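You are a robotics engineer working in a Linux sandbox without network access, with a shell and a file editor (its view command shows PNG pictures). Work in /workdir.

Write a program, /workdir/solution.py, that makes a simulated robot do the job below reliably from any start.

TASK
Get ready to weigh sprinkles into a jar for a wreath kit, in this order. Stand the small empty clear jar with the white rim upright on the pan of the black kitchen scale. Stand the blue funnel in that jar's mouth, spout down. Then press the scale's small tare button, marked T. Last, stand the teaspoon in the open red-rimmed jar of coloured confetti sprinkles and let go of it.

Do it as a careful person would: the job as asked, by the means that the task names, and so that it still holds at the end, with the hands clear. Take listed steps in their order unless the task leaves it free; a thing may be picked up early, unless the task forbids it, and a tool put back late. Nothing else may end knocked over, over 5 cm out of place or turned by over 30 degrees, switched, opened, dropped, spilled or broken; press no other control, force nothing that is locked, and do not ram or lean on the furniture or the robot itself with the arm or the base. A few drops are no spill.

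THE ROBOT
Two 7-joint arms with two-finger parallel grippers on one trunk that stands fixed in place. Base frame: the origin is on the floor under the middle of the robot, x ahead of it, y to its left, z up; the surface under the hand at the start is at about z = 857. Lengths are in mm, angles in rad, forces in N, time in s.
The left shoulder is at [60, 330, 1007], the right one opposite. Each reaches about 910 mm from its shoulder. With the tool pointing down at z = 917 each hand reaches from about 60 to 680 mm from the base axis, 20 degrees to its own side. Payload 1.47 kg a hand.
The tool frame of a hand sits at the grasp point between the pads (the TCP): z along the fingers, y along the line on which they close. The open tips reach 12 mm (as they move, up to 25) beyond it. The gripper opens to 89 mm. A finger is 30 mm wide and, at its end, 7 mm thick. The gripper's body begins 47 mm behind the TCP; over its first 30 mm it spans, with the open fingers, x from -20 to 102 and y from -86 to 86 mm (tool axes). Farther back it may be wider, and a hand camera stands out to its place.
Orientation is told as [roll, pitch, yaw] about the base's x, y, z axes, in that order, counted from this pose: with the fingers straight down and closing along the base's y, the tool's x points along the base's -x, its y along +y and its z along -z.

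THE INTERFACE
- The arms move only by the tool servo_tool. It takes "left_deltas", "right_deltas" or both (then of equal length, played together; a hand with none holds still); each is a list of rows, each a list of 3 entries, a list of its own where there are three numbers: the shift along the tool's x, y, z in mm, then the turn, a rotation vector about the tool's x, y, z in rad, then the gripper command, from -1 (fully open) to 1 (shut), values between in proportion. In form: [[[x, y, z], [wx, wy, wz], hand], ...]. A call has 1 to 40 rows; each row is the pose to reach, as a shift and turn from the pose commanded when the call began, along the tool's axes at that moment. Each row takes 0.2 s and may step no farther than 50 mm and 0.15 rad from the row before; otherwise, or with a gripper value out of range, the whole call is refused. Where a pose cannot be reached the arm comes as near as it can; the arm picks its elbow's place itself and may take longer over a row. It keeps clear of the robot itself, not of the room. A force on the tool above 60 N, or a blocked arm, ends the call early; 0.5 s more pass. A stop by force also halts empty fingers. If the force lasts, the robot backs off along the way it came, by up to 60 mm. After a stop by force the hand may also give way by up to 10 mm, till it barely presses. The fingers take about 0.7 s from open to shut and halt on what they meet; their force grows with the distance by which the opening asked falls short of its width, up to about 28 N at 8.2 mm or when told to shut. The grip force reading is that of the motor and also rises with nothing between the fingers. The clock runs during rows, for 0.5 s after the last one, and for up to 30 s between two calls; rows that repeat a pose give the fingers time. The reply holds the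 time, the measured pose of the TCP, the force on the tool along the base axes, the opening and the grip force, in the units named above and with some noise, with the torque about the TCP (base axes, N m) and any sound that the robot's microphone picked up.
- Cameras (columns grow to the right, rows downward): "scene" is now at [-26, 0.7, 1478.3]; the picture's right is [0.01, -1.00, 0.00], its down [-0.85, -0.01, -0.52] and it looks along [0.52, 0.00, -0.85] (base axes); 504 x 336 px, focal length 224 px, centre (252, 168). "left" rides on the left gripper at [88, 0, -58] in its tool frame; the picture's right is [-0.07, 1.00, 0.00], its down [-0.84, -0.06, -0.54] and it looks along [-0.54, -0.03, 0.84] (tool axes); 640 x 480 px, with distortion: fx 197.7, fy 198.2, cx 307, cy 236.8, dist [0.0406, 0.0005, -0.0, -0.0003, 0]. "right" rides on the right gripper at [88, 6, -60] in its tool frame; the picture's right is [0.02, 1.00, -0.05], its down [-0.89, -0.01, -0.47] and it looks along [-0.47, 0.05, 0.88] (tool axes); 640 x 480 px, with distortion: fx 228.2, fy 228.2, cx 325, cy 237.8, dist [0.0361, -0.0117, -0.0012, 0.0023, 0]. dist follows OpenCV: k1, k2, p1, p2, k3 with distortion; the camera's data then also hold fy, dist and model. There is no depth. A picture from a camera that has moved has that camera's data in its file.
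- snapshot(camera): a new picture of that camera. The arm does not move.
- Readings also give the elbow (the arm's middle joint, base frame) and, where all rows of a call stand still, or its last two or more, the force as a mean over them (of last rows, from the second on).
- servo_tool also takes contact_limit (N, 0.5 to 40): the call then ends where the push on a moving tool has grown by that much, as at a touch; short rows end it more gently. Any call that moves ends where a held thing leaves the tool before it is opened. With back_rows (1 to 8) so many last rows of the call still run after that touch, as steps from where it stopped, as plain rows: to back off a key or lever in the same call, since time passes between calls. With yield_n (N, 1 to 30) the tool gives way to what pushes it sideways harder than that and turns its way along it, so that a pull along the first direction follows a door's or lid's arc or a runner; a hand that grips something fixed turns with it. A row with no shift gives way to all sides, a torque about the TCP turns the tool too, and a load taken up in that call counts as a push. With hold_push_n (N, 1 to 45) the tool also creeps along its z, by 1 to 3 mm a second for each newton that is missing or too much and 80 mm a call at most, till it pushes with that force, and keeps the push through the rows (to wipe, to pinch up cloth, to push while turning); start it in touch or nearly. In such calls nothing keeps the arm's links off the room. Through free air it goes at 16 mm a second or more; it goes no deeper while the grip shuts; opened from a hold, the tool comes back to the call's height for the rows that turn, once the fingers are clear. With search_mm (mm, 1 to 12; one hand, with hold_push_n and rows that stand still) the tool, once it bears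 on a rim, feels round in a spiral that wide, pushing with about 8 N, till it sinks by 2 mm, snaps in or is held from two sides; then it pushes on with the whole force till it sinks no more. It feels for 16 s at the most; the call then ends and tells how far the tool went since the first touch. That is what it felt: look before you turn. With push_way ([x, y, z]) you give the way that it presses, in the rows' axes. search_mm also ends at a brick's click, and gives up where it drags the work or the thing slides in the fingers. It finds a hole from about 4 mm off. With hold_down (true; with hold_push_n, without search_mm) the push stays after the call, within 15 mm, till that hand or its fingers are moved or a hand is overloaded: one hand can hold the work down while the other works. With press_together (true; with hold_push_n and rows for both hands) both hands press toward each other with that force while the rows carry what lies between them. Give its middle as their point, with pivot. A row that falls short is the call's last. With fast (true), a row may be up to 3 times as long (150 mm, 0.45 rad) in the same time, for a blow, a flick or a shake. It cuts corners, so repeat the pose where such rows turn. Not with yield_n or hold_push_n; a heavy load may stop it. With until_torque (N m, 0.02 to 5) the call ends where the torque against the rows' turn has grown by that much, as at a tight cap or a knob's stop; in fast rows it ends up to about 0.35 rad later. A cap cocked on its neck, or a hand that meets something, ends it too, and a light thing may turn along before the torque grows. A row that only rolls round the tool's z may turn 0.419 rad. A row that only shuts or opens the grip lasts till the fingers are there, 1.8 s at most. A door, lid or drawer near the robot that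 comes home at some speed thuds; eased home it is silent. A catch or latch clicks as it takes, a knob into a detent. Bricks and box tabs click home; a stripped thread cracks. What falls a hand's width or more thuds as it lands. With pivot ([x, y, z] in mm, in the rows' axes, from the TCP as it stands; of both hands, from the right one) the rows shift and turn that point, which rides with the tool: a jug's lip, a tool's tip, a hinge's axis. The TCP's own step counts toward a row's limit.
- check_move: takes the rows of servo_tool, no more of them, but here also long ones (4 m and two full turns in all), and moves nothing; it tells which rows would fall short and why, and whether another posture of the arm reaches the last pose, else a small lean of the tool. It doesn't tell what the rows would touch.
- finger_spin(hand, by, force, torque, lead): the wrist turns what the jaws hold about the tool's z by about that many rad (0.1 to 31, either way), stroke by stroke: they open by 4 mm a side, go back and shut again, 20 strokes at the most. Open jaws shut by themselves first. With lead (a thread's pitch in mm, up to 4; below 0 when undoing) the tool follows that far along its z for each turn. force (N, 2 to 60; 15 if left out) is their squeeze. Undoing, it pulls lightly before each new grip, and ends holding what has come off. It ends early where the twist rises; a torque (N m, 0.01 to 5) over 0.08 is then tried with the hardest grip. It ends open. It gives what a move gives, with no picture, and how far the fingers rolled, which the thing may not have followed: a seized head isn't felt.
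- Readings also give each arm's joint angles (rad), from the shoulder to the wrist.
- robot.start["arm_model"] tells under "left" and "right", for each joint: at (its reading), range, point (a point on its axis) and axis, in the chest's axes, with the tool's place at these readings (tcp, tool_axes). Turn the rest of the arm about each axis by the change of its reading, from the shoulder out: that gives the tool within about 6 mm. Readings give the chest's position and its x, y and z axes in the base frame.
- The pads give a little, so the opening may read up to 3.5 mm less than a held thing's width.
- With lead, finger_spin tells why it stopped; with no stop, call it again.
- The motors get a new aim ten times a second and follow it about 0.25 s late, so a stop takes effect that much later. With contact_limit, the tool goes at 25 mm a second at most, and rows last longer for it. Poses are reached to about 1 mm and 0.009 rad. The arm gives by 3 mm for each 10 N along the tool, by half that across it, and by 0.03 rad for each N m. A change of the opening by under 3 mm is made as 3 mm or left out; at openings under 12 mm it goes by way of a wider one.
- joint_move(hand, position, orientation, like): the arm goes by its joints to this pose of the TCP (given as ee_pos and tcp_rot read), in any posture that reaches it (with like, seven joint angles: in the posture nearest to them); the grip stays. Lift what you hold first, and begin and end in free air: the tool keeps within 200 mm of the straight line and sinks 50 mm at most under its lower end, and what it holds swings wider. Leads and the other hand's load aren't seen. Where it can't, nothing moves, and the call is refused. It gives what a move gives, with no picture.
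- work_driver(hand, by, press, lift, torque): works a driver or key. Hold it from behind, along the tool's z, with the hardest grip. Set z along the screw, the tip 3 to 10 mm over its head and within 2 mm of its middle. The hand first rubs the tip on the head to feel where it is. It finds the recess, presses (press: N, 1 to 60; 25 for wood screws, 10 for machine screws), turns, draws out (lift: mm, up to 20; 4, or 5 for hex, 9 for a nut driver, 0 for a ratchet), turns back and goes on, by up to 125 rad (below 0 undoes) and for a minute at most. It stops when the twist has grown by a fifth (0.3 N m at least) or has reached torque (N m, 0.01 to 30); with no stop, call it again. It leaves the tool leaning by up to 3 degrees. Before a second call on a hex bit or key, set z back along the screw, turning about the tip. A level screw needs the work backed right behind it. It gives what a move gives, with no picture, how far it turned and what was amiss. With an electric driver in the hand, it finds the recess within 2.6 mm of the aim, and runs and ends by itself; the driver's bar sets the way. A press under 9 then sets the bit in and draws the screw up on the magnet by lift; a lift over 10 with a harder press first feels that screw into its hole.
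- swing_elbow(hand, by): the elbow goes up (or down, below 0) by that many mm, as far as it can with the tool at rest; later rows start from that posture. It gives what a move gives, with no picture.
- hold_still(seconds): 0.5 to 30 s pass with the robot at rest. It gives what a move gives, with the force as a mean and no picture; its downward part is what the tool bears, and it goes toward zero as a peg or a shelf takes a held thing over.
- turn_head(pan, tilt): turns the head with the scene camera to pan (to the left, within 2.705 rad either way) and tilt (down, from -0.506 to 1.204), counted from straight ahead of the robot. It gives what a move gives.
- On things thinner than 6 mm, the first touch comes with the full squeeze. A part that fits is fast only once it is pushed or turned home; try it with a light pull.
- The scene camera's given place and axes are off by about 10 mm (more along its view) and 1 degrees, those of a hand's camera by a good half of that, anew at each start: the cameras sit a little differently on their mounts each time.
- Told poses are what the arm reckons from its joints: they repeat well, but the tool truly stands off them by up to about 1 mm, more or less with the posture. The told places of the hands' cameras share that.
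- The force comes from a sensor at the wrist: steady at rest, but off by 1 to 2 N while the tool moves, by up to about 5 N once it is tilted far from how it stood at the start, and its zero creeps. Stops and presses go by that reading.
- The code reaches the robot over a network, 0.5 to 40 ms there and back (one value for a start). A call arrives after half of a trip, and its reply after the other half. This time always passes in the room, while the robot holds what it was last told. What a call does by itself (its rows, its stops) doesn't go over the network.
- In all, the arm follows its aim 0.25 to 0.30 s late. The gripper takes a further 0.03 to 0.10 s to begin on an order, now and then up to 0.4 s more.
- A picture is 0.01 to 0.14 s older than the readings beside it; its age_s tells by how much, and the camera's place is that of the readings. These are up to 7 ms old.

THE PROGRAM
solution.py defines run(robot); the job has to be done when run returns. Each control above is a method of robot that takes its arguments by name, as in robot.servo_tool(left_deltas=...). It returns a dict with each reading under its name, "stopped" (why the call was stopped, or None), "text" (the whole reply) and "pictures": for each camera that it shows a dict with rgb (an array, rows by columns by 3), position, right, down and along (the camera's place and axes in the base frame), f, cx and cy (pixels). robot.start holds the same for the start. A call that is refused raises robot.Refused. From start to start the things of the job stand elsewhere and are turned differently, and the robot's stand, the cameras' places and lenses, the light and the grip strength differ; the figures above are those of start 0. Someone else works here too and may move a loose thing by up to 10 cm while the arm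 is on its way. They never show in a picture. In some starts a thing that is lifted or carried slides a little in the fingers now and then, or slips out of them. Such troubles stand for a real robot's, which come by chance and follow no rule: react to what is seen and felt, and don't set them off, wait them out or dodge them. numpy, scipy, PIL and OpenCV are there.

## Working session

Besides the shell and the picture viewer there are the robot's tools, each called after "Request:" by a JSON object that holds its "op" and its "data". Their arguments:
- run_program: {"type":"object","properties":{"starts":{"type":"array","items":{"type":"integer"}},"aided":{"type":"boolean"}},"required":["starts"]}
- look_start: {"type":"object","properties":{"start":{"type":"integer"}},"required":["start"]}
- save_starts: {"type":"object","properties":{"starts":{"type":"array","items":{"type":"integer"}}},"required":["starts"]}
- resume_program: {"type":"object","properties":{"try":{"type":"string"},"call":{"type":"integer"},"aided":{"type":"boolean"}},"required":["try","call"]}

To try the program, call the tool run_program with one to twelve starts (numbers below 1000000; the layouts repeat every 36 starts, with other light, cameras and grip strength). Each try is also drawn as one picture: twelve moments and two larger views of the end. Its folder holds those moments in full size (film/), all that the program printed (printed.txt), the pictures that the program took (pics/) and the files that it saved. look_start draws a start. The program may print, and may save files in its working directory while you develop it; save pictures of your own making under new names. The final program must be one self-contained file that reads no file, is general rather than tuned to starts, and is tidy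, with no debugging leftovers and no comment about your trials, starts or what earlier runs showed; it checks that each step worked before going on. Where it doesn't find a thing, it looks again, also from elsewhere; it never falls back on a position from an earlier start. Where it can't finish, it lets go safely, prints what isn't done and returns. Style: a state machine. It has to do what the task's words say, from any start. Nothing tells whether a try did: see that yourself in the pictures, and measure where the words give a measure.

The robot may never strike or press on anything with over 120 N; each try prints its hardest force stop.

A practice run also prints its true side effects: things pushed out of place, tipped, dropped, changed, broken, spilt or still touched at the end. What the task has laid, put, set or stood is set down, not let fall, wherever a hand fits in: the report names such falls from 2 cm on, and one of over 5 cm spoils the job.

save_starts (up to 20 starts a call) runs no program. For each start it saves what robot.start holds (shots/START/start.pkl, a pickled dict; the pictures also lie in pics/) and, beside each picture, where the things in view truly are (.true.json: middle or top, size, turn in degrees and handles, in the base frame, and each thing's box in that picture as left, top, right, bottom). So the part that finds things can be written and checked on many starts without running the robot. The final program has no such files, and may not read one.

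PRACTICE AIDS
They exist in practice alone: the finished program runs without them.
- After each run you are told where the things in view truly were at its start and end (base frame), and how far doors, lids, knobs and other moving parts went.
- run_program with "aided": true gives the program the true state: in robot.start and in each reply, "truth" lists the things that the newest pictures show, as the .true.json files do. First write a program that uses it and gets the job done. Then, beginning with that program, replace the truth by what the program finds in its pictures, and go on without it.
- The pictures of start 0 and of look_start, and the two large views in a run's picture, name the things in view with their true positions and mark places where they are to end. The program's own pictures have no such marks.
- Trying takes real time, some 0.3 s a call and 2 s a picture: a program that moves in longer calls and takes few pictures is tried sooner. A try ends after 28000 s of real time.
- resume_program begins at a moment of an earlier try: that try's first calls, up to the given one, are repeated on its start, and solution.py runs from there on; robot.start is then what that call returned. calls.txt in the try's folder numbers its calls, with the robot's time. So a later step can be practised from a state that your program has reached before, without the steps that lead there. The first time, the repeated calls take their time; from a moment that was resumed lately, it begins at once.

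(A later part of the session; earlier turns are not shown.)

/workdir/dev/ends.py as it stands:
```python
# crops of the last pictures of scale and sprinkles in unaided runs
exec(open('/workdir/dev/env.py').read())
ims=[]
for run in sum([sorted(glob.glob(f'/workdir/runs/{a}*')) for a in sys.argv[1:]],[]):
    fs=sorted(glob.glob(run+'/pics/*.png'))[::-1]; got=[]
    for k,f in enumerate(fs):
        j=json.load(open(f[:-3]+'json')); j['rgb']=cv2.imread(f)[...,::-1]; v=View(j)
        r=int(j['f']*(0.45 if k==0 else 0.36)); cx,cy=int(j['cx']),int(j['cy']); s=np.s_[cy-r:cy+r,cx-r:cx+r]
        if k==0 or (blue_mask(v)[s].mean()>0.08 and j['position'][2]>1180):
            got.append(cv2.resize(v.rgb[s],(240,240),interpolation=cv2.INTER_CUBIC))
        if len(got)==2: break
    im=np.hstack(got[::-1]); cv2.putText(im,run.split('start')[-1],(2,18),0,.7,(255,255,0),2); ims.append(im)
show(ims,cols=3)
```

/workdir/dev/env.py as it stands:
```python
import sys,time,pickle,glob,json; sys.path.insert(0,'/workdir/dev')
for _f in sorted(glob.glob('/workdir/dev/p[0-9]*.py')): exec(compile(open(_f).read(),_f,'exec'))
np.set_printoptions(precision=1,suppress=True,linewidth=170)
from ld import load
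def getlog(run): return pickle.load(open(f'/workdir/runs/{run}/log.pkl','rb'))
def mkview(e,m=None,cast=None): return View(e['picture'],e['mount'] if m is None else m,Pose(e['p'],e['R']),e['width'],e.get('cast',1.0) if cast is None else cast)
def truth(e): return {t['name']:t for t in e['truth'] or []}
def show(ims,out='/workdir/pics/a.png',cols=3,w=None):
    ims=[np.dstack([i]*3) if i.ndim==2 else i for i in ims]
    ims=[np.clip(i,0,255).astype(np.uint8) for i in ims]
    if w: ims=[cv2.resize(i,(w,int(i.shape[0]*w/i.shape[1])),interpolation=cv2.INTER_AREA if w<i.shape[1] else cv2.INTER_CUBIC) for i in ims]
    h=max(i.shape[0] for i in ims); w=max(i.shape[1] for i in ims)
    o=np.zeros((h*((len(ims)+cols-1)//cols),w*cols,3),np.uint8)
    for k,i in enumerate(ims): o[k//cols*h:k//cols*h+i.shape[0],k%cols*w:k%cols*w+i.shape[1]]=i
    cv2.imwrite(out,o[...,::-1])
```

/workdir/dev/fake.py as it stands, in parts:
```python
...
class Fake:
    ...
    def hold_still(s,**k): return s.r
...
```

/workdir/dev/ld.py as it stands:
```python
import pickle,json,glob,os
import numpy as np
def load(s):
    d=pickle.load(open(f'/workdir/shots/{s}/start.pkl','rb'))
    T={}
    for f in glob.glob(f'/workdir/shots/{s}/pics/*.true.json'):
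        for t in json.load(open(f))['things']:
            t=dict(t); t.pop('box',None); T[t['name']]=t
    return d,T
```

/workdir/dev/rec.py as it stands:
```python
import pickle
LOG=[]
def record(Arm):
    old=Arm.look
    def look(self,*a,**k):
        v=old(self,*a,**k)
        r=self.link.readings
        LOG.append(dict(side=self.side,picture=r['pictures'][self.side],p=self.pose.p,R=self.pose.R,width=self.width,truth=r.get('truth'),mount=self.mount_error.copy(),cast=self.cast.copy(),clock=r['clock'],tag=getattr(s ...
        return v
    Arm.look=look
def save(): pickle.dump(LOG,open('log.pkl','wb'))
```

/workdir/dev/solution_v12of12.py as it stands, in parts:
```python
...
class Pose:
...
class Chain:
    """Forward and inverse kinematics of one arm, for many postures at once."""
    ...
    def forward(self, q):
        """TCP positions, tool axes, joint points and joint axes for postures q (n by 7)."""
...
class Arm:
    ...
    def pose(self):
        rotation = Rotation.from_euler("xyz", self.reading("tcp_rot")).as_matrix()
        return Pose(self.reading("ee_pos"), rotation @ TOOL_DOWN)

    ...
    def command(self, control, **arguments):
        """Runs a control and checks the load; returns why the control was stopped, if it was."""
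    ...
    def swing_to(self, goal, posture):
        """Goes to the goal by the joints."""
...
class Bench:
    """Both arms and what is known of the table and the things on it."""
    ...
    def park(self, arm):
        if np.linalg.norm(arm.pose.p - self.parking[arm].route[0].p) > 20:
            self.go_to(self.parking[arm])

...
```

```bash
cd /workdir && python dev/ends.py 037; sed -n 52,92p runs/037_start13012/calls.txt | tr '\n' ';'; echo; ls runs/037_start13012/pics/*.png | sed -n 15,24p | xargs -n1 basename | tr '\n' ' '; echo; ls runs/037_start16015/pics/*.png | sed -n 15,70p | xargs -n1 basename | tr '\n' ' '; cat dev/devsol.py dev/wrap.py
```

```text
52 64.4 s snapshot;53 85.1 s joint_move;54 87.2 s joint_move;55 88.4 s servo_tool;56 90.2 s servo_tool;57 91.2 s hold_still;58 91.2 s snapshot;59 96.1 s servo_tool;60 97.7 s servo_tool;61 98.8 s servo_tool;62 100.3 s servo_tool;63 103.1 s servo_tool;64 104.1 s hold_still;65 104.1 s snapshot;66 107.8 s servo_tool;67 109.3 s servo_tool;68 112.6 s servo_tool;69 114.8 s servo_tool;70 116.2 s servo_tool;71 119.0 s joint_move;72 121.0 s servo_tool;73 123.2 s joint_move;74 124.3 s hold_still;75 124.3 s snapshot;76 128.5 s joint_move;77 129.9 s servo_tool;78 130.9 s hold_still;79 130.9 s snapshot;80 132.6 s servo_tool;81 133.7 s hold_still;82 133.7 s snapshot;83 137.9 s servo_tool;84 140.3 s servo_tool;85 141.5 s servo_tool;86 143.7 s servo_tool;87 148.4 s servo_tool;88 150.6 s joint_move;89 152.0 s servo_tool;90 153.0 s servo_tool;91 154.0 s hold_still;92 154.0 s snapshot;
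063_left.png 071_right.png 080_right.png 093_right.png 098_right.png 101_right.png 113_right.png 115_left.png 128_left.png 134_left.png 
062_left.png 068_left.png 085_right.png 089_right.png 094_right.png 098_right.png 102_right.png 106_right.png 110_left.png 115_right.png 120_left.png 124_left.png 128_left.png 133_left.png 140_right.png 147_left.png 154_right.png 160_left.png 166_left.png 171_left.png 177_left.png 199_right.png 204_right.png 212_right.png 217_right.png 224_right.png 235_right.png 237_left.png 249_left.png 255_left.png 258_left.png 262_left.png 266_left.png 271_left.png 276_left.png 283_left.png 298_left.png 302_left.png 307_left.png 311_left.png 321_left.png 325_left.png 334_left.png 338_left.png import sys,glob; sys.path.insert(0,'/workdir/dev')
for f in sorted(glob.glob('/workdir/dev/p[0-9]*.py'))+['/workdir/dev/wrap.py']: exec(compile(open(f).read(),f,'exec'))
# development only: logs states, stops, looks and (if aided) the truth beside the beliefs
import rec, inspect, traceback
np.set_printoptions(precision=1,suppress=True,linewidth=250)
LOGF=open('log.txt','w')
def log(*a): print(*a,file=LOGF,flush=True)
NAMES={'jar':'empty kit jar','funnel':'funnel','spoon':'teaspoon','sprinkles':'confetti sprinkles jar','scale':'kitchen scale'}
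CTR={'jar':[0,0,30],'sprinkles':[0,0,30],'funnel':[10,0,62.5],'spoon':[0,0,7.2],'scale':[0,0,-9]}
G={}
def now_truth(): return {t['name']:t for t in G['link'].readings.get('truth') or []}
def cmp(name,pose):
    t=now_truth().get(NAMES[name])
    return f"{name}@{pose.apply(CTR[name])}"+('' if not t else f" err{pose.apply(CTR[name])-t['centre']} tilt{t['tilt']}")
rec.record(Arm); _look=Arm.look
def look(self):
    self.link.tag=G['state']; v=_look(self); s=''
    rec.LOG[-1].update(things={k:(p.p,p.R) for k,p in G['job'].bench.things.items()},table=G['job'].bench.table,load=self.load and (self.load.name,self.load.grasp.p,self.load.grasp.R))
    if self.load:
        t=now_truth().get(NAMES[self.load.name]); s=cmp(self.load.name,self.pose@self.load.grasp)+(f" inhand{self.pose.inverse().apply(t['centre'])}" if t else '')
    if G['state']!='survey': log(f"   look#{len(rec.LOG)-1} {self.side[0]} {self.pose.p} w{self.width} f{self.reading('finger_force')} Fz{self.reading('force')[2]}",s)
    return v
Arm.look=look
_call=Link.call
def call(self,control,**a):
    G['link']=self; r=_call(self,control,**a); G['n']=G.get('n',0)+1
    extra=[l for l in r['text'].split('\n') if 'sound' in l or 'heard' in l or 'microph' in l]
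    if r['stopped'] or extra:
        side='left' if 'left_deltas' in a or a.get('hand')=='left' else 'right'
        log(f"   stop call{G['n']} t{r['clock']} {r[side+'_ee_pos']}",(r['stopped'] or '')[:75],*extra)
    return r
Link.call=call
_upd=Bench.update
def upd(self,name,*a,**k):
    m=_upd(self,name,*a,**k); log(f"     update moved {m:.1f} score {G.get('score',0):.2f}",cmp(name,self.things[name])); return m
Bench.update=upd
_sight=Bench.sight
def sight(self,*a,**k):
    r=_sight(self,*a,**k); G['score']=r[0]; return r
Bench.sight=sight
_jp=Job.jar_on_pan
def jp(self,v):
    r=_jp(self,v); log(f"     jar_on_pan {r} sure {G['score']:.2f}",cmp('jar',self.bench.things['jar']) if 'jar' in self.bench.things else ''); return r
Job.jar_on_pan=jp
_hs=handle_score
def handle_score(*a):
    r=_hs(*a); log(f"     handle {r:.2f}"); return r
_rg=rim_gap
def rim_gap(*a):
    r=_rg(*a); log(f"     gap {r:.2f}"); return r
_dz=display_reads_zero
def display_reads_zero(*a):
    r=_dz(*a); log(f"     zero {r}"); return r
_sw=Arm.swing_to
def sw(self,*a):
    try: return _sw(self,*a)
    except NoWay as e: log('   REFUSED',self.side,self.posture,a[1],e); raise
Arm.swing_to=sw
_ff=fit_funnel
def fit_funnel(*a,**k):
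    r=_ff(*a,**k)
    if inspect.stack()[1].function!='find_funnel': log(f"     fit {r[0]:.2f} tilt{angle_between(r[1].R[:,2],UP)/DEG:.1f} tip{r[1].apply(FUNNEL_TIP)}",cmp('funnel',r[1]))
    return r
_ch=Bench.choose
def choose(self,options,*a,**k):
    o=_ch(self,options,*a,**k)
    if len(options)>1: log(f"   plan {o.arm.side[0]} az{bearing(o.route[-1].R[:,2])/DEG:.0f} lean{angle_between(o.route[-1].R[:,2],-UP)/DEG:.0f} cam{bearing(o.route[-1].R[:,0])/DEG:.0f} pen{o.penalty:.1f} q{o.posture}")
    return o
Bench.choose=choose
def _state(name):
    old=getattr(Job,name)
    def f(self):
        G['state']=name; G['job']=self; G['link']=self.bench.link; log(f"{name.upper()} t{self.bench.link.readings['clock']} call{G.get('n',0)}")
        try: r=old(self)
        except Setback as e: log('  SETBACK',e); raise
        if name=='survey': log('   table',round(self.bench.table,1),*[f"{k}{p.apply(CTR[k])}" for k,p in self.bench.things.items()])
        return r
    setattr(Job,name,f)
for _s in State:
    if hasattr(Job,_s.name.lower()): _state(_s.name.lower())
_run=run
def run(robot):
    try: _run(robot)
    finally:
        rec.save(); T={}
        for e in rec.LOG: T.update({t['name']:t for t in e['truth'] or []})
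        log('END',*[f"{k}{T[n]['centre']} tilt{T[n]['tilt']}" for k,n in NAMES.items() if n in T])
```

View /workdir/pics/a.png

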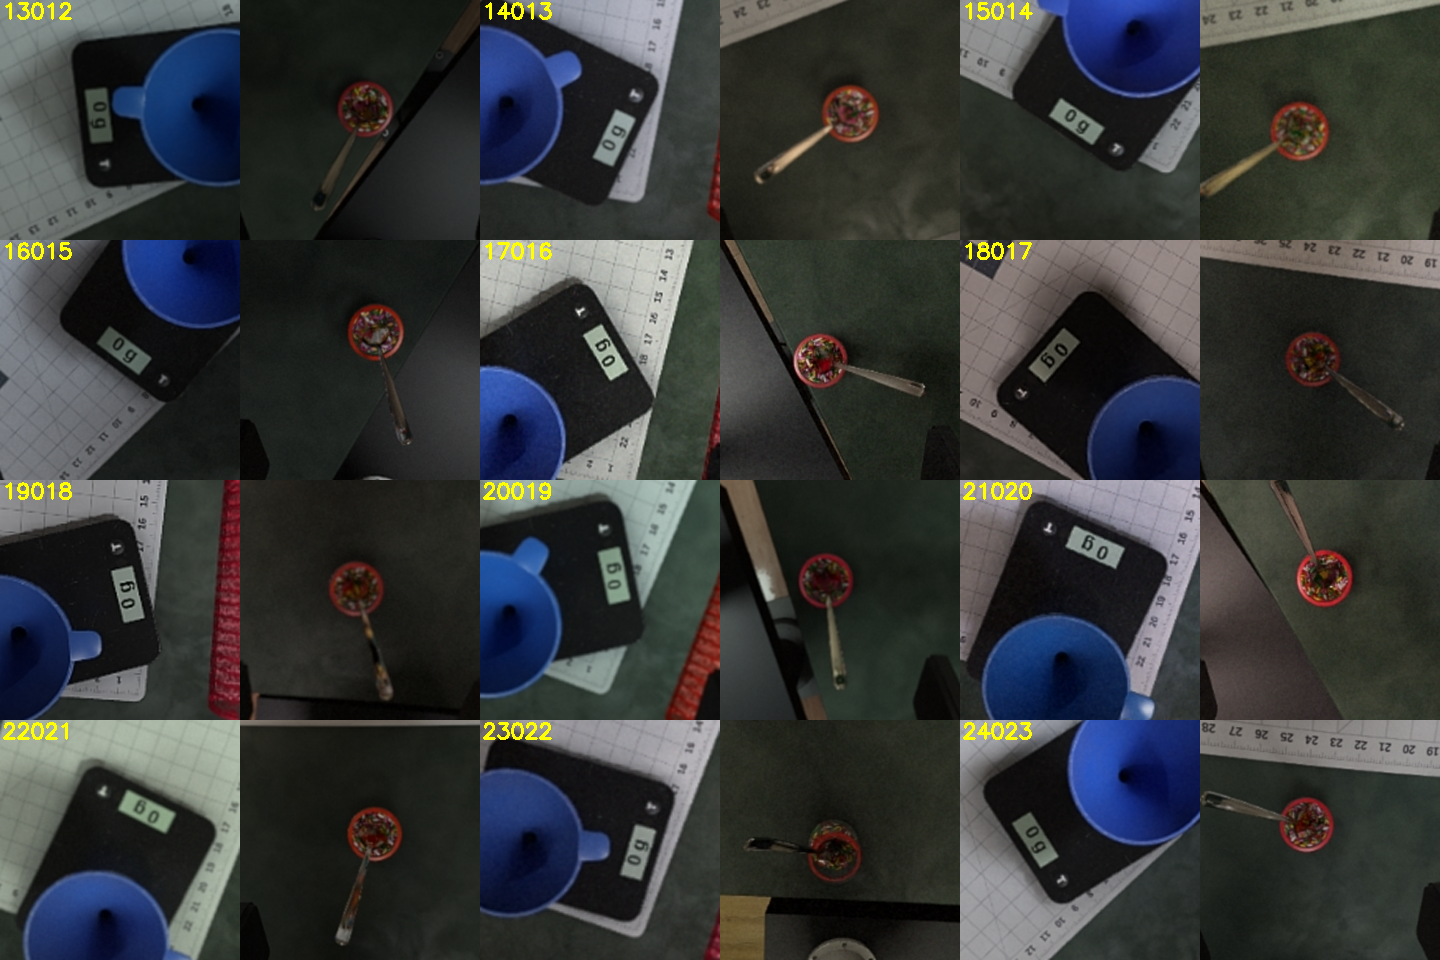

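View /workdir/runs/037_start13012/film.png

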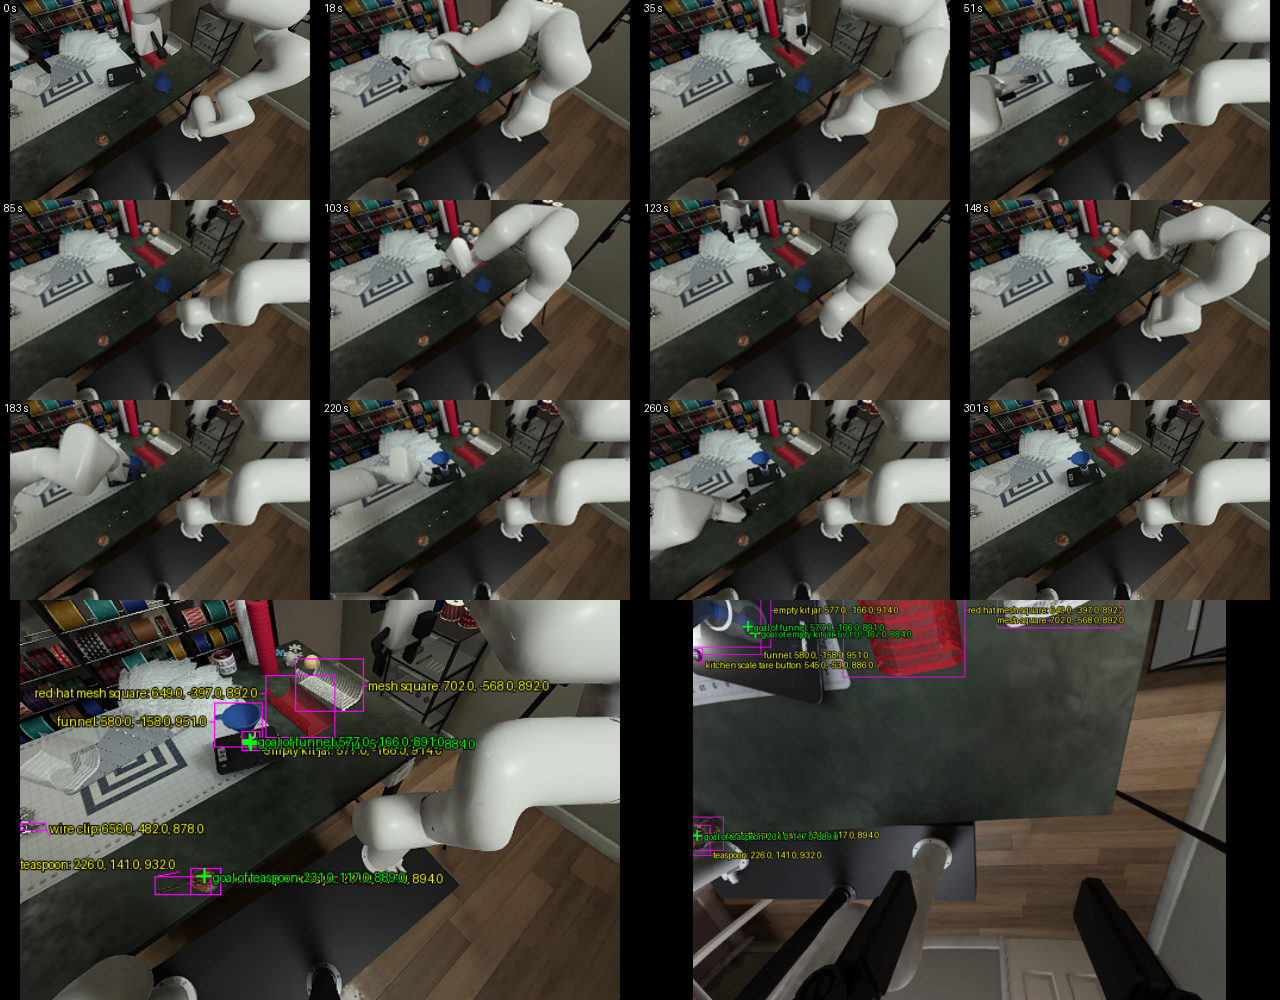

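```bash
cd /workdir && cmp solution.py dev/solution_v12of12.py && cat > solution.py <<'E'
def run(robot):
    s = robot.start
    print(s["stopped"])
    for k in ("right_ee_pos", "right_tcp_rot", "right_force", "right_moment", "right_grip_width", "right_finger_force"):
        print(k, s[k])
E
python - <<'E'
import cv2,numpy as np,json
r='/workdir/runs/037_start13012/pics/'
a=[cv2.resize(cv2.imread(r+f),(480,360)) for f in('071_right.png','080_right.png','093_right.png')]
cv2.imwrite('/tmp/a.png',np.hstack(a))
E
```

```text
(no output)
```

Request:
{"op": "resume_program", "data": {"try": "037_start13012", "call": 66}}

```text
start 13012: the program ran to its end; ended at 108 s after 0 calls; force stops 0; side effects: kit jar is still touched; picture: runs/038_start13012/film.png
truly, at the start (base frame, mm): empty kit jar middle [576.0, 3.0, 896.0], turned 144.0 degrees; kitchen scale pan top [571.0, -167.0, 884.0], turned 165.0 degrees; funnel middle [359.0, -323.0, 927.0], turned 171.0 degrees; kitchen scale tare button middle [545.0, -53.0, 886.0], slid to -0.0 (shut 0.0, open 2.0); teaspoon middle [305.0, 16.0, 872.0], turned -82.0 degrees; confetti sprinkles jar middle [231.0, 117.0, 894.0], turned 176.0 degrees; kitchen scale middle [576.0, -150.0, 875.0], turned 165.0 degrees
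truly, at the end (base frame, mm): empty kit jar middle [569.0, -165.0, 918.0], turned 123.0 degrees; kitchen scale pan top [571.0, -167.0, 884.0], turned 165.0 degrees; funnel middle [359.0, -323.0, 927.0], turned 171.0 degrees; kitchen scale tare button middle [545.0, -53.0, 886.0], slid to -0.0 (shut 0.0, open 2.0); teaspoon middle [305.0, 16.0, 872.0], turned -82.0 degrees; confetti sprinkles jar middle [231.0, 117.0, 894.0], turned 176.0 degrees; kitchen scale middle [576.0, -150.0, 875.0], turned 165.0 degrees; red hat mesh square middle [649.0, -397.0, 892.0], its own corners [[513.0, -368.0, 928.0], [523.0, -448.0, 943.0], [784.0, -421.0, 945.0], [773.0, -335.0, 928.0]], 54% lying open; mesh petal middle [818.0, -76.0, 891.0], its own corners [[814.0, 3.0, 886.0], [812.0, -150.0, 896.0], [822.0, -151.0, 901.0], [822.0, 3.0, 886.0]], 61% lying open; mesh petal middle [851.0, -121.0, 894.0], its own corners [[836.0, -60.0, 896.0], [854.0, -197.0, 895.0], [868.0, -196.0, 901.0], [850.0, -58.0, 903.0]], 62% lying open; mesh petal middle [895.0, -164.0, 881.0], its own corners [[866.0, -102.0, 887.0], [914.0, -245.0, 883.0], [927.0, -241.0, 885.0], [879.0, -98.0, 891.0]], 66% lying open; zip tie middle [813.0, 68.0, 894.0]; mesh petal middle [904.0, -118.0, 897.0], its own corners [[876.0, -45.0, 897.0], [923.0, -210.0, 906.0], [936.0, -206.0, 907.0], [890.0, -42.0, 900.0]], 69% lying open; zip tie head end middle [823.0, 75.0, 886.0]; mesh petal middle [908.0, -60.0, 908.0], its own corners [[871.0, 5.0, 898.0], [939.0, -146.0, 924.0], [952.0, -141.0, 922.0], [883.0, 11.0, 901.0]], 68% lying open; scroll wheel middle [589.0, 564.0, 888.0], turned to 0.0 degrees (shut 0.0, open 360.0)
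truly, parts that move: kitchen scale tare button slides from 0 (shut) to 2 (open) mm: -0 at the start, -0 to -0 on the way, -0 at the end; scroll wheel turns from 0 (shut) to 360 (open) degrees: 0 at the start, 0 to 0 on the way, 0 at the end; left mouse button slides from 0 (shut) to 1 (open) mm: -0 at the start, -0 to -0 on the way, -0 at the end; right mouse button slides from 0 (shut) to 1 (open) mm: -0 at the start, -0 to -0 on the way, -0 at the end; wire clip jaw turns from 0 (shut) to 30 (open) degrees: -0 at the start, -0 to -0 on the way, -0 at the end; wire clip jaw turns from 0 (shut) to 30 (open) degrees: -0 at the start, -0 to -0 on the way, -0 at the end; wire clip jaw turns from 0 (shut) to 30 (open) degrees: -0 at the start, -0 to -0 on the way, -0 at the end; wire clip jaw turns from 0 (shut) to 30 (open) degrees: -0 at the start, -0 to -0 on the way, -0 at the end
stopped in row 16 (right hand): the force on the tool changed by as much as was asked; the commanded pose now lies on the row's line, as far along as the tool got
right_ee_pos [569.2, -160.5, 917.4]
right_tcp_rot [-0.009, 0.698, -2.84]
right_force [-5.1, 15.7, -2.8]
right_moment [-1.16, -0.4, -0.97]
right_grip_width 50.4
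right_finger_force 26.4
```

Request:
{"op": "resume_program", "data": {"try": "037_start13012", "call": 67}}

```text
start 13012: the program ran to its end; ended at 109 s after 0 calls; force stops 1, the hardest at 60 N; side effects: kit jar is still touched; picture: runs/039_start13012/film.png
truly, at the start (base frame, mm): empty kit jar middle [576.0, 3.0, 896.0], turned 144.0 degrees; kitchen scale pan top [571.0, -167.0, 884.0], turned 165.0 degrees; funnel middle [359.0, -323.0, 927.0], turned 171.0 degrees; kitchen scale tare button middle [545.0, -53.0, 886.0], slid to -0.0 (shut 0.0, open 2.0); teaspoon middle [305.0, 16.0, 872.0], turned -82.0 degrees; confetti sprinkles jar middle [231.0, 117.0, 894.0], turned 176.0 degrees; kitchen scale middle [576.0, -150.0, 875.0], turned 165.0 degrees
truly, at the end (base frame, mm): empty kit jar middle [579.0, -176.0, 915.0], turned 121.0 degrees; kitchen scale pan top [571.0, -167.0, 884.0], turned 165.0 degrees; funnel middle [359.0, -323.0, 927.0], turned 171.0 degrees; kitchen scale tare button middle [545.0, -53.0, 886.0], slid to -0.0 (shut 0.0, open 2.0); teaspoon middle [305.0, 16.0, 872.0], turned -82.0 degrees; confetti sprinkles jar middle [231.0, 117.0, 894.0], turned 176.0 degrees; kitchen scale middle [576.0, -150.0, 875.0], turned 165.0 degrees; red hat mesh square middle [649.0, -397.0, 892.0], its own corners [[513.0, -368.0, 928.0], [523.0, -448.0, 943.0], [784.0, -421.0, 945.0], [773.0, -335.0, 928.0]], 54% lying open; mesh petal middle [818.0, -76.0, 891.0], its own corners [[814.0, 3.0, 886.0], [812.0, -150.0, 896.0], [822.0, -151.0, 901.0], [822.0, 3.0, 886.0]], 61% lying open; mesh petal middle [851.0, -121.0, 894.0], its own corners [[836.0, -59.0, 896.0], [854.0, -197.0, 895.0],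 [868.0, -196.0, 901.0], [850.0, -58.0, 903.0]], 62% lying open; mesh petal middle [895.0, -164.0, 881.0], its own corners [[866.0, -102.0, 887.0], [914.0, -245.0, 883.0], [927.0, -241.0, 885.0], [879.0, -97.0, 891.0]], 66% lying open; mesh petal middle [904.0, -118.0, 897.0], its own corners [[876.0, -45.0, 897.0], [923.0, -210.0, 906.0], [936.0, -206.0, 907.0], [890.0, -42.0, 900.0]], 69% lying open; zip tie middle [813.0, 68.0, 894.0]; zip tie head end middle [823.0, 75.0, 886.0]; mesh petal middle [908.0, -60.0, 908.0], its own corners [[871.0, 5.0, 898.0], [939.0, -146.0, 924.0], [952.0, -141.0, 922.0], [883.0, 11.0, 901.0]], 68% lying open; scroll wheel middle [589.0, 564.0, 888.0], turned to 0.0 degrees (shut 0.0, open 360.0)
truly, parts that move: kitchen scale tare button slides from 0 (shut) to 2 (open) mm: -0 at the start, -0 to -0 on the way, -0 at the end; scroll wheel turns from 0 (shut) to 360 (open) degrees: 0 at the start, 0 to 0 on the way, 0 at the end
stopped in row 1 (right hand): the force on the tool passed its limit at 60 N (the readings are from after the stop); the commanded pose is now the measured one
right_ee_pos [574.5, -174.3, 917.1]
right_tcp_rot [-0.03, 0.705, -2.885]
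right_force [1.7, -4.8, 0.1]
right_moment [0.22, 0.09, 0.21]
right_grip_width 59.6
right_finger_force 0.2
```

View /tmp/a.png

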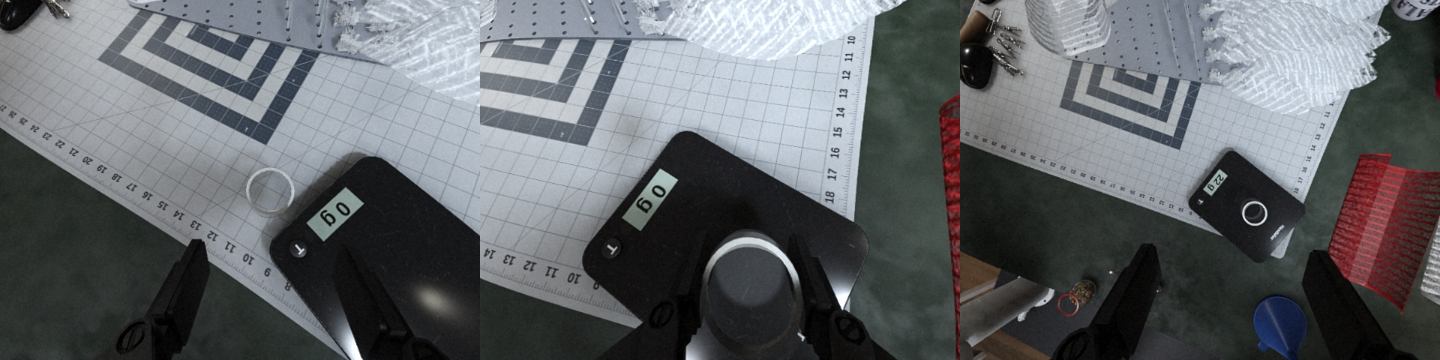

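```bash
cd /workdir && cat > solution.py <<'E'
import numpy as np
from scipy.spatial.transform import Rotation
def run(robot):
    f = open("log.txt", "w")
    def show(s):
        print(s["clock"], *(s["right_" + k] for k in ("ee_pos", "tcp_rot", "force", "joint angles", "elbow")), (s["stopped"] or "")[:60], file=f, flush=True)
    s = robot.start
    show(s)
    print(robot.start.get("arm_model", {}).get("right", {}).get("range"), file=f)
    R = Rotation.from_euler("xyz", s["right_tcp_rot"]).as_matrix() @ np.diag([-1., 1, -1])
    for k in range(8):
        rows = [[(R.T @ [0, 0, -d]).tolist(), [0, 0, 0], 1] for d in (2, 4)]
        s = robot.servo_tool(right_deltas=rows, contact_limit=3)
        show(s)
        if s["stopped"]:
            break
    show(robot.hold_still(seconds=0.5))
E
```

```text
(no output)
```

Request:
{"op": "resume_program", "data": {"try": "037_start13012", "call": 64}}

```text
start 13012: the program ran to its end; ended at 110 s after 6 calls; force stops 0; side effects: kit jar is still touched; picture: runs/040_start13012/film.png
truly, at the start (base frame, mm): empty kit jar middle [576.0, 3.0, 896.0], turned 144.0 degrees; kitchen scale pan top [571.0, -167.0, 884.0], turned 165.0 degrees; funnel middle [359.0, -323.0, 927.0], turned 171.0 degrees; kitchen scale tare button middle [545.0, -53.0, 886.0], slid to -0.0 (shut 0.0, open 2.0); teaspoon middle [305.0, 16.0, 872.0], turned -82.0 degrees; confetti sprinkles jar middle [231.0, 117.0, 894.0], turned 176.0 degrees; kitchen scale middle [576.0, -150.0, 875.0], turned 165.0 degrees
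truly, at the end (base frame, mm): empty kit jar middle [581.0, -201.0, 966.0], turned 116.0 degrees; kitchen scale pan top [571.0, -167.0, 884.0], turned 165.0 degrees; funnel middle [359.0, -323.0, 927.0], turned 171.0 degrees; kitchen scale tare button middle [545.0, -53.0, 886.0], slid to -0.0 (shut 0.0, open 2.0); teaspoon middle [305.0, 16.0, 872.0], turned -82.0 degrees; confetti sprinkles jar middle [231.0, 117.0, 894.0], turned 176.0 degrees; kitchen scale middle [576.0, -150.0, 875.0], turned 165.0 degrees; red hat mesh square middle [649.0, -397.0, 892.0], its own corners [[513.0, -368.0, 928.0], [523.0, -448.0, 943.0], [784.0, -421.0, 945.0], [773.0, -335.0, 928.0]], 54% lying open; mesh petal middle [818.0, -76.0, 891.0], its own corners [[814.0, 3.0, 886.0], [812.0, -150.0, 896.0], [822.0, -151.0, 901.0], [822.0, 3.0, 886.0]], 61% lying open; mesh petal middle [851.0, -121.0, 894.0], its own corners [[836.0, -60.0, 896.0], [854.0, -197.0, 895.0], [868.0, -196.0, 901.0], [850.0, -58.0, 903.0]], 62% lying open; mesh petal middle [895.0, -164.0, 881.0], its own corners [[866.0, -102.0, 887.0], [914.0, -245.0, 883.0], [927.0, -241.0, 885.0], [879.0, -98.0, 891.0]], 66% lying open; mesh petal middle [904.0, -118.0, 897.0], its own corners [[876.0, -45.0, 897.0], [923.0, -210.0, 906.0], [936.0, -206.0, 907.0], [890.0, -42.0, 900.0]], 69% lying open; mesh petal middle [908.0, -60.0, 908.0], its own corners [[871.0, 5.0, 898.0], [939.0, -146.0, 924.0], [952.0, -141.0, 922.0], [883.0, 11.0, 901.0]], 68% lying open; zip tie middle [813.0, 68.0, 894.0]; scroll wheel middle [589.0, 564.0, 888.0], turned to 0.0 degrees (shut 0.0, open 360.0); left mouse button middle [597.0, 551.0, 891.0], slid to -0.0 (shut 0.0, open 1.0)
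truly, parts that move: kitchen scale tare button slides from 0 (shut) to 2 (open) mm: -0 at the start, -0 to -0 on the way, -0 at the end; scroll wheel turns from 0 (shut) to 360 (open) degrees: 0 at the start, 0 to 0 on the way, 0 at the end; left mouse button slides from 0 (shut) to 1 (open) mm: -0 at the start, -0 to -0 on the way, -0 at the end; right mouse button slides from 0 (shut) to 1 (open) mm: -0 at the start, -0 to -0 on the way, -0 at the end; wire clip jaw turns from 0 (shut) to 30 (open) degrees: -0 at the start, -0 to -0 on the way, -0 at the end; wire clip jaw turns from 0 (shut) to 30 (open) degrees: -0 at the start, -0 to -0 on the way, -0 at the end; wire clip jaw turns from 0 (shut) to 30 (open) degrees: -0 at the start, -0 to -0 on the way, -0 at the end; wire clip jaw turns from 0 (shut) to 30 (open) degrees: -0 at the start, -0 to -0 on the way, -0 at the end
```

```bash
cd /workdir && cat runs/040*/log.txt; cat > solution.py <<'E'
def run(robot):
    f = open("log.txt", "w")
    def show(s):
        print(s["clock"], *(s["right_" + k] for k in ("ee_pos", "tcp_rot", "force", "joint angles", "elbow")), (s["stopped"] or "")[:60], file=f, flush=True)
    show(robot.start)
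    print(robot.start["text"][:1500], file=f)
    for _ in range(3):
        show(robot.hold_still(seconds=0.5))
E
```

```text
104.1 [575.1, -178.4, 946.9] [-0.002, 0.698, -2.862] [-0.3, 1.6, 0.6] [0.188, -0.035, 0.098, 2.485, -0.01, -0.007, 0.017] [100.0, -317.0, 1301.9] 
[[-3.05433, 3.05433], [-2.02458, 2.05949], [-3.05433, 3.05433], [-0.05236, 3.15905], [-3.05433, 3.05433], [-1.65806, 3.10669], [-3.05433, 3.05433]]
105.1 [575.8, -179.3, 942.7] [-0.009, 0.696, -2.869] [0.0, -0.1, 0.1] [0.199, -0.024, 0.091, 2.487, 0.031, -0.017, -0.016] [103.1, -316.0, 1301.0] 
106.1 [577.0, -182.6, 939.8] [-0.002, 0.7, -2.87] [1.2, -2.1, 0.5] [0.182, -0.017, 0.093, 2.491, -0.026, -0.033, 0.03] [106.1, -317.0, 1300.9] 
107.0 [573.2, -171.6, 932.8] [-0.005, 0.694, -2.854] [-2.2, 7.4, -1.0] [0.195, -0.002, 0.103, 2.496, 0.0, -0.047, 0.009] [109.8, -315.2, 1299.9] 
108.0 [577.1, -182.1, 928.7] [-0.018, 0.695, -2.873] [3.3, -5.3, -1.1] [0.194, 0.012, 0.106, 2.491, 0.103, -0.056, -0.082] [112.9, -314.0, 1298.8] 
109.3 [592.5, -244.4, 952.3] [-0.017, 0.729, -3.021] [14.4, -25.5, 13.7] [0.117, -0.04, 0.019, 2.491, -0.19, -0.038, 0.199] [100.2, -323.9, 1302.1] stopped in row 2 (right hand): the arm was blocked; the comm
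110.3 [574.6, -183.5, 968.0] [0.01, 0.752, -2.903] [6.5, -17.9, 8.4] [0.065, -0.077, 0.162, 2.492, -0.321, -0.028, 0.321] [88.9, -319.1, 1303.1] 
```

Request:
{"op": "resume_program", "data": {"try": "037_start13012", "call": 66}}

```text
start 13012: the program ran to its end; ended at 111 s after 3 calls; force stops 1, the hardest at 60 N; side effects: kit jar is still touched; picture: runs/041_start13012/film.png
truly, at the start (base frame, mm): empty kit jar middle [576.0, 3.0, 896.0], turned 144.0 degrees; kitchen scale pan top [571.0, -167.0, 884.0], turned 165.0 degrees; funnel middle [359.0, -323.0, 927.0], turned 171.0 degrees; kitchen scale tare button middle [545.0, -53.0, 886.0], slid to -0.0 (shut 0.0, open 2.0); teaspoon middle [305.0, 16.0, 872.0], turned -82.0 degrees; confetti sprinkles jar middle [231.0, 117.0, 894.0], turned 176.0 degrees; kitchen scale middle [576.0, -150.0, 875.0], turned 165.0 degrees
truly, at the end (base frame, mm): empty kit jar middle [578.0, -180.0, 918.0], turned 121.0 degrees; kitchen scale pan top [571.0, -166.0, 884.0], turned 165.0 degrees; funnel middle [359.0, -323.0, 927.0], turned 171.0 degrees; kitchen scale tare button middle [545.0, -52.0, 886.0], slid to -0.0 (shut 0.0, open 2.0); teaspoon middle [305.0, 16.0, 872.0], turned -82.0 degrees; confetti sprinkles jar middle [231.0, 117.0, 894.0], turned 176.0 degrees; kitchen scale middle [576.0, -149.0, 875.0], turned 165.0 degrees; red hat mesh square middle [649.0, -397.0, 892.0], its own corners [[513.0, -368.0, 928.0], [523.0, -448.0, 943.0], [784.0, -421.0, 945.0], [773.0, -335.0, 928.0]], 54% lying open; mesh petal middle [818.0, -75.0, 891.0], its own corners [[815.0, 4.0, 886.0], [812.0, -150.0, 896.0], [822.0, -150.0, 901.0], [822.0, 4.0, 886.0]],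 61% lying open; mesh petal middle [852.0, -120.0, 894.0], its own corners [[836.0, -59.0, 896.0], [854.0, -197.0, 895.0], [868.0, -195.0, 901.0], [850.0, -58.0, 903.0]], 62% lying open; mesh petal middle [895.0, -163.0, 881.0], its own corners [[866.0, -101.0, 887.0], [914.0, -244.0, 883.0], [927.0, -240.0, 886.0], [879.0, -97.0, 891.0]], 66% lying open; mesh petal middle [904.0, -117.0, 897.0], its own corners [[876.0, -45.0, 897.0], [923.0, -209.0, 906.0], [936.0, -206.0, 908.0], [890.0, -41.0, 900.0]], 69% lying open; zip tie middle [814.0, 69.0, 894.0]; mesh petal middle [908.0, -60.0, 908.0], its own corners [[871.0, 6.0, 898.0], [939.0, -146.0, 924.0], [952.0, -140.0, 922.0], [883.0, 11.0, 901.0]], 68% lying open; zip tie head end middle [823.0, 76.0, 886.0]; scroll wheel middle [589.0, 564.0, 888.0], turned to 0.0 degrees (shut 0.0, open 360.0)
truly, parts that move: kitchen scale tare button slides from 0 (shut) to 2 (open) mm: -0 at the start, -0 to -0 on the way, -0 at the end; scroll wheel turns from 0 (shut) to 360 (open) degrees: 0 at the start, 0 to 0 on the way, 0 at the end
```

```bash
cd /workdir && cat runs/041*/log.txt; cp dev/solution_v12of12.py solution.py
```

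```text
107.8 [569.2, -160.5, 917.4] [-0.009, 0.698, -2.84] [-5.1, 15.7, -2.8] [0.234, 0.038, 0.068, 2.512, -0.072, -0.108, 0.073] [121.1, -312.1, 1298.1] stopped in row 16 (right hand): the force on the tool change
clock: 107.8
left_ee_pos: [351.7, 509.5, 1158.2]
left_tcp_rot: [-0.005, 0.089, 3.131]
left_force: [1.4, 0.1, 0.0]
left_moment: [0.08, 0.16, 0.01]
left_grip_width: 88.8
left_finger_force: 0.1
left_joint angles: [-0.449, -0.482, -0.087, 1.96, -0.002, 1.581, -0.538]
left_elbow: [-23.1, 294.8, 1291.0]
right_ee_pos: [569.2, -160.5, 917.4]
right_tcp_rot: [-0.009, 0.698, -2.84]
right_force: [-5.1, 15.7, -2.8]
right_moment: [-1.16, -0.4, -0.97]
right_grip_width: 50.4
right_finger_force: 26.4
right_joint angles: [0.234, 0.038, 0.068, 2.512, -0.072, -0.108, 0.073]
right_elbow: [121.1, -312.1, 1298.1]
right joints allow a turn about the tool's z of: [4.189, -4.189]
chest position: [-0.1, 2.7, 1007.0]
chest axes: [[1.0, 0.0001, 0.0003], [-0.0001, 1.0, -0.0027], [-0.0003, 0.0027, 1.0]]
head pan, tilt: [-0.59, 1.035]
stopped in row 16 (right hand): the force on the tool changed by as much as was asked; the commanded pose now lies on the row's line, as far along as the tool got
108.8 [568.9, -151.0, 916.3] [-0.028, 0.688, -2.845] [-5.7, 22.1, -3.3] [0.188, 0.045, 0.147, 2.496, -0.002, -0.089, 0.028] [123.1, -309.9, 1297.1] 
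110.3 [584.3, -187.7, 915.4] [-0.08, 0.702, -2.972] [6.2, -15.1, 4.5] [0.038, 0.065, 0.248, 2.484, 0.093, -0.11, -0.016] [129.0, -315.2, 1296.0] stopped (right hand): the force on the tool passed its limit
111.3 [579.2, -180.1, 917.8] [-0.056, 0.703, -2.936] [1.4, -5.5, 2.1] [0.099, 0.051, 0.192, 2.498, 0.054, -0.11, 0.003] [125.0, -314.2, 1297.1] 
```

```bash
cd /workdir && cat > /tmp/s.py <<'E'
exec(open('/workdir/dev/env.py').read())
START=load(0)[0]
chest=Pose(np.array(START["chest position"]), np.array(START["chest axes"]).T)
ch=Chain(START['arm_model']['right'],chest)
def sig(q):
    p,R,pts,ax=ch.forward(np.array(q,float))
    c=np.concatenate([np.cross(ax,p[:,None]-pts)/300,ax],2)
    return np.linalg.svd(c,compute_uv=False)[:,-1]
np.set_printoptions(precision=3)
print(sig([[0.188,-0.035,0.098,2.485,-0.01,-0.007,0.017],[0.194,0.012,0.106,2.491,0.103,-0.056,-0.082],[0.234,0.038,0.068,2.512,-0.072,-0.108,0.073],[0.099,0.051,0.192,2.498,0.054,-0.11,0.003]]))
for a in (0.1,0.2,0.3,0.5,1): print(a,sig([[.2,-a,.1,2.45,0,0,0],[.2,0,.1,2.45,0,a,0],[.2,-.5,.1,2.,1.57,a,0],[.2,-a,1.57,2.,0,1,0]]))
print(sig([[-0.449,-0.482,-0.087,1.96,-0.002,1.581,-0.538]]))
for q4 in (2.0,2.1,2.2): print(ch.forward(np.array([[.2,0,.1,q4,0,0,0],[.2,0,.1,q4,0,.6,0]]))[0])
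E
python /tmp/s.py
cat > solution.py <<'E'
import sys,glob
for f in sorted(glob.glob('/workdir/dev/p[0-9]*.py')): exec(compile(open(f).read(),f,'exec'))
def run(robot):
    f=open('log.txt','w'); np.set_printoptions(precision=2,suppress=True,linewidth=200)
    b=Bench(robot); b.park(b.left); a=b.right; ch=a.chain
    def sig(q):
        p,R,pts,ax=ch.forward(q[None]); c=np.concatenate([np.cross(ax,p[:,None]-pts)/300,ax],2)
        return np.linalg.svd(c,compute_uv=False)[0,-1]
    qs=[[.2,0,.1,2.1,0,w,0] for w in (.6,.4,.3,.2,.13,.07,.02)]+[[.2,-w,.1,2.2,0,0,0] for w in (.4,.25,.15,.08)]+[[.3,-.4,.1,2.3,1.57,w,0] for w in (.5,.3,.2,.1,.04)]
    for q in qs:
        q=np.array(q); p,R,_,_=ch.forward(q[None])
        try: a.swing_to(Pose(p[0],R[0]),q)
        except Setback as e: print(q,e,file=f); continue
        s=sig(a.posture); q0=a.posture; d=[]
        for k in range(6):
            st=a.command('hold_still',seconds=0.6); d.append(np.linalg.norm(a.pose.p-p[0]))
            if st or d[-1]>12: break
        print(q0,'sig %.3f'%s,np.array(d),st,file=f,flush=True)
E
```

```text
[0.061 0.037 0.02  0.025]
0.1 [0.078 0.106 0.117 0.058]
0.2 [0.109 0.152 0.155 0.115]
0.3 [0.145 0.201 0.192 0.169]
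0.5 [0.217 0.302 0.265 0.262]
1 [0.381 0.475 0.418 0.382]
[0.438]
[[ 683.205 -137.528 1194.32 ]
 [ 622.323 -156.352 1055.619]]
[[ 670.262 -141.529 1134.975]
 [ 596.454 -164.35  1003.329]]
[[ 651.722 -147.26  1077.279]
 [ 565.728 -173.849  954.003]]
```

Request:
{"op": "resume_program", "data": {"try": "037_start13012", "call": 53}}

```text
start 13012: the program ran to its end; ended at 211 s after 112 calls; force stops 0; side effects: none; picture: runs/042_start13012/film.png
truly, at the start (base frame, mm): empty kit jar middle [576.0, 3.0, 896.0], turned 144.0 degrees; kitchen scale pan top [571.0, -167.0, 884.0], turned 165.0 degrees; funnel middle [359.0, -323.0, 927.0], turned 171.0 degrees; kitchen scale tare button middle [545.0, -53.0, 886.0], slid to -0.0 (shut 0.0, open 2.0); teaspoon middle [305.0, 16.0, 872.0], turned -82.0 degrees; confetti sprinkles jar middle [231.0, 117.0, 894.0], turned 176.0 degrees; kitchen scale middle [576.0, -150.0, 875.0], turned 165.0 degrees
truly, at the end (base frame, mm): empty kit jar middle [576.0, 3.0, 896.0], turned 144.0 degrees; kitchen scale pan top [571.0, -167.0, 884.0], turned 165.0 degrees; funnel middle [359.0, -323.0, 927.0], turned 171.0 degrees; kitchen scale tare button middle [545.0, -53.0, 886.0], slid to -0.0 (shut 0.0, open 2.0); teaspoon middle [305.0, 16.0, 872.0], turned -82.0 degrees; confetti sprinkles jar middle [231.0, 117.0, 894.0], turned 176.0 degrees; kitchen scale middle [576.0, -150.0, 875.0], turned 165.0 degrees; scroll wheel middle [589.0, 564.0, 888.0], turned to 0.0 degrees (shut 0.0, open 360.0); left mouse button middle [597.0, 551.0, 891.0], slid to -0.0 (shut 0.0, open 1.0); right mouse button middle [592.0, 579.0, 891.0], slid to -0.0 (shut 0.0, open 1.0); red hat mesh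 square middle [649.0, -397.0, 892.0], its own corners [[513.0, -368.0, 928.0], [523.0, -448.0, 943.0], [784.0, -421.0, 945.0], [773.0, -335.0, 928.0]], 54% lying open; computer mouse middle [622.0, 570.0, 885.0], turned -80.0 degrees; mesh petal middle [818.0, -76.0, 891.0], its own corners [[814.0, 3.0, 886.0], [812.0, -150.0, 896.0], [822.0, -151.0, 901.0], [822.0, 3.0, 886.0]], 61% lying open; wire clip jaw middle [648.0, 480.0, 876.0], turned to -0.0 degrees (shut 0.0, open 30.0); mesh petal middle [851.0, -121.0, 894.0], its own corners [[836.0, -60.0, 896.0], [854.0, -197.0, 895.0], [868.0, -196.0, 901.0], [850.0, -58.0, 903.0]], 62% lying open; wire clip middle [646.0, 502.0, 872.0], turned 77.0 degrees
truly, parts that move: kitchen scale tare button slides from 0 (shut) to 2 (open) mm: -0 at the start, -0 to -0 on the way, -0 at the end; scroll wheel turns from 0 (shut) to 360 (open) degrees: 0 at the start, 0 to 0 on the way, 0 at the end; left mouse button slides from 0 (shut) to 1 (open) mm: -0 at the start, -0 to -0 on the way, -0 at the end; right mouse button slides from 0 (shut) to 1 (open) mm: -0 at the start, -0 to -0 on the way, -0 at the end; wire clip jaw turns from 0 (shut) to 30 (open) degrees: -0 at the start, -0 to -0 on the way, -0 at the end; wire clip jaw turns from 0 (shut) to 30 (open) degrees: -0 at the start, -0 to -0 on the way, -0 at the end; wire clip jaw turns from 0 (shut) to 30 (open) degrees: -0 at the start, -0 to -0 on the way, -0 at the end; wire clip jaw turns from 0 (shut) to 30 (open) degrees: -0 at the start, -0 to -0 on the way, -0 at the end
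```

```bash
cd /workdir && cp dev/solution_v12of12.py solution.py; cat runs/042*/log.txt
```

```text
[ 0.14  0.    0.16  2.1  -0.02  0.61  0.02] sig 0.332 [0.54 0.55 0.55 0.55 0.55 0.55] None
[ 0.14  0.    0.16  2.1   0.    0.4  -0.01] sig 0.240 [0.26 0.24 0.24 0.24 0.24 0.24] None
[ 0.14  0.    0.16  2.1   0.01  0.31 -0.01] sig 0.199 [0.22 0.22 0.25 0.25 0.25 0.25] None
[ 0.14  0.    0.16  2.1   0.02  0.21 -0.02] sig 0.156 [0.37 0.37 0.37 0.37 0.37 0.42] None
[ 0.14 -0.    0.16  2.1   0.02  0.13 -0.02] sig 0.124 [0.4 0.4 0.4 0.4 0.4 0.4] None
[ 0.14  0.    0.16  2.1   0.01  0.07 -0.01] sig 0.099 [0.3  0.39 0.39 0.39 0.3  0.3 ] None
[ 0.14 -0.    0.16  2.1   0.    0.03 -0.01] sig 0.080 [0.6  0.65 0.65 0.6  0.6  0.6 ] None
[ 0.21 -0.4   0.09  2.2  -0.01  0.01  0.  ] sig 0.184 [0.32 0.32 0.32 0.32 0.32 0.32] None
[ 0.21 -0.25  0.09  2.2  -0.01 -0.    0.  ] sig 0.127 [0.2  0.58 0.58 0.58 0.58 0.58] None
[ 0.22 -0.15  0.08  2.2   0.01  0.   -0.01] sig 0.095 [0.38 0.38 0.38 0.38 0.38 0.38] None
[ 0.23 -0.08  0.07  2.2   0.01 -0.   -0.02] sig 0.076 [0.74 0.66 0.66 0.66 0.66 0.66] None
[ 0.3  -0.4   0.1   2.3   1.57  0.49  0.  ] sig 0.257 [0.5 0.5 0.5 0.5 0.5 0.5] None
[ 0.27 -0.4   0.13  2.3   1.59  0.32 -0.01] sig 0.193 [0.5 0.5 0.5 0.5 0.5 0.5] None
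[ 0.29 -0.4   0.11  2.3   1.55  0.21  0.02] sig 0.152 [0.29 0.38 0.29 0.29 0.29 0.29] None
[ 0.27 -0.4   0.12  2.3   1.58  0.12 -0.01] sig 0.117 [0.12 0.12 0.12 0.12 0.12 0.12] None
[ 0.29 -0.4   0.1   2.3   1.58  0.04 -0.01] sig 0.090 [0.45 0.45 0.45 0.45 0.45 0.45] None
```

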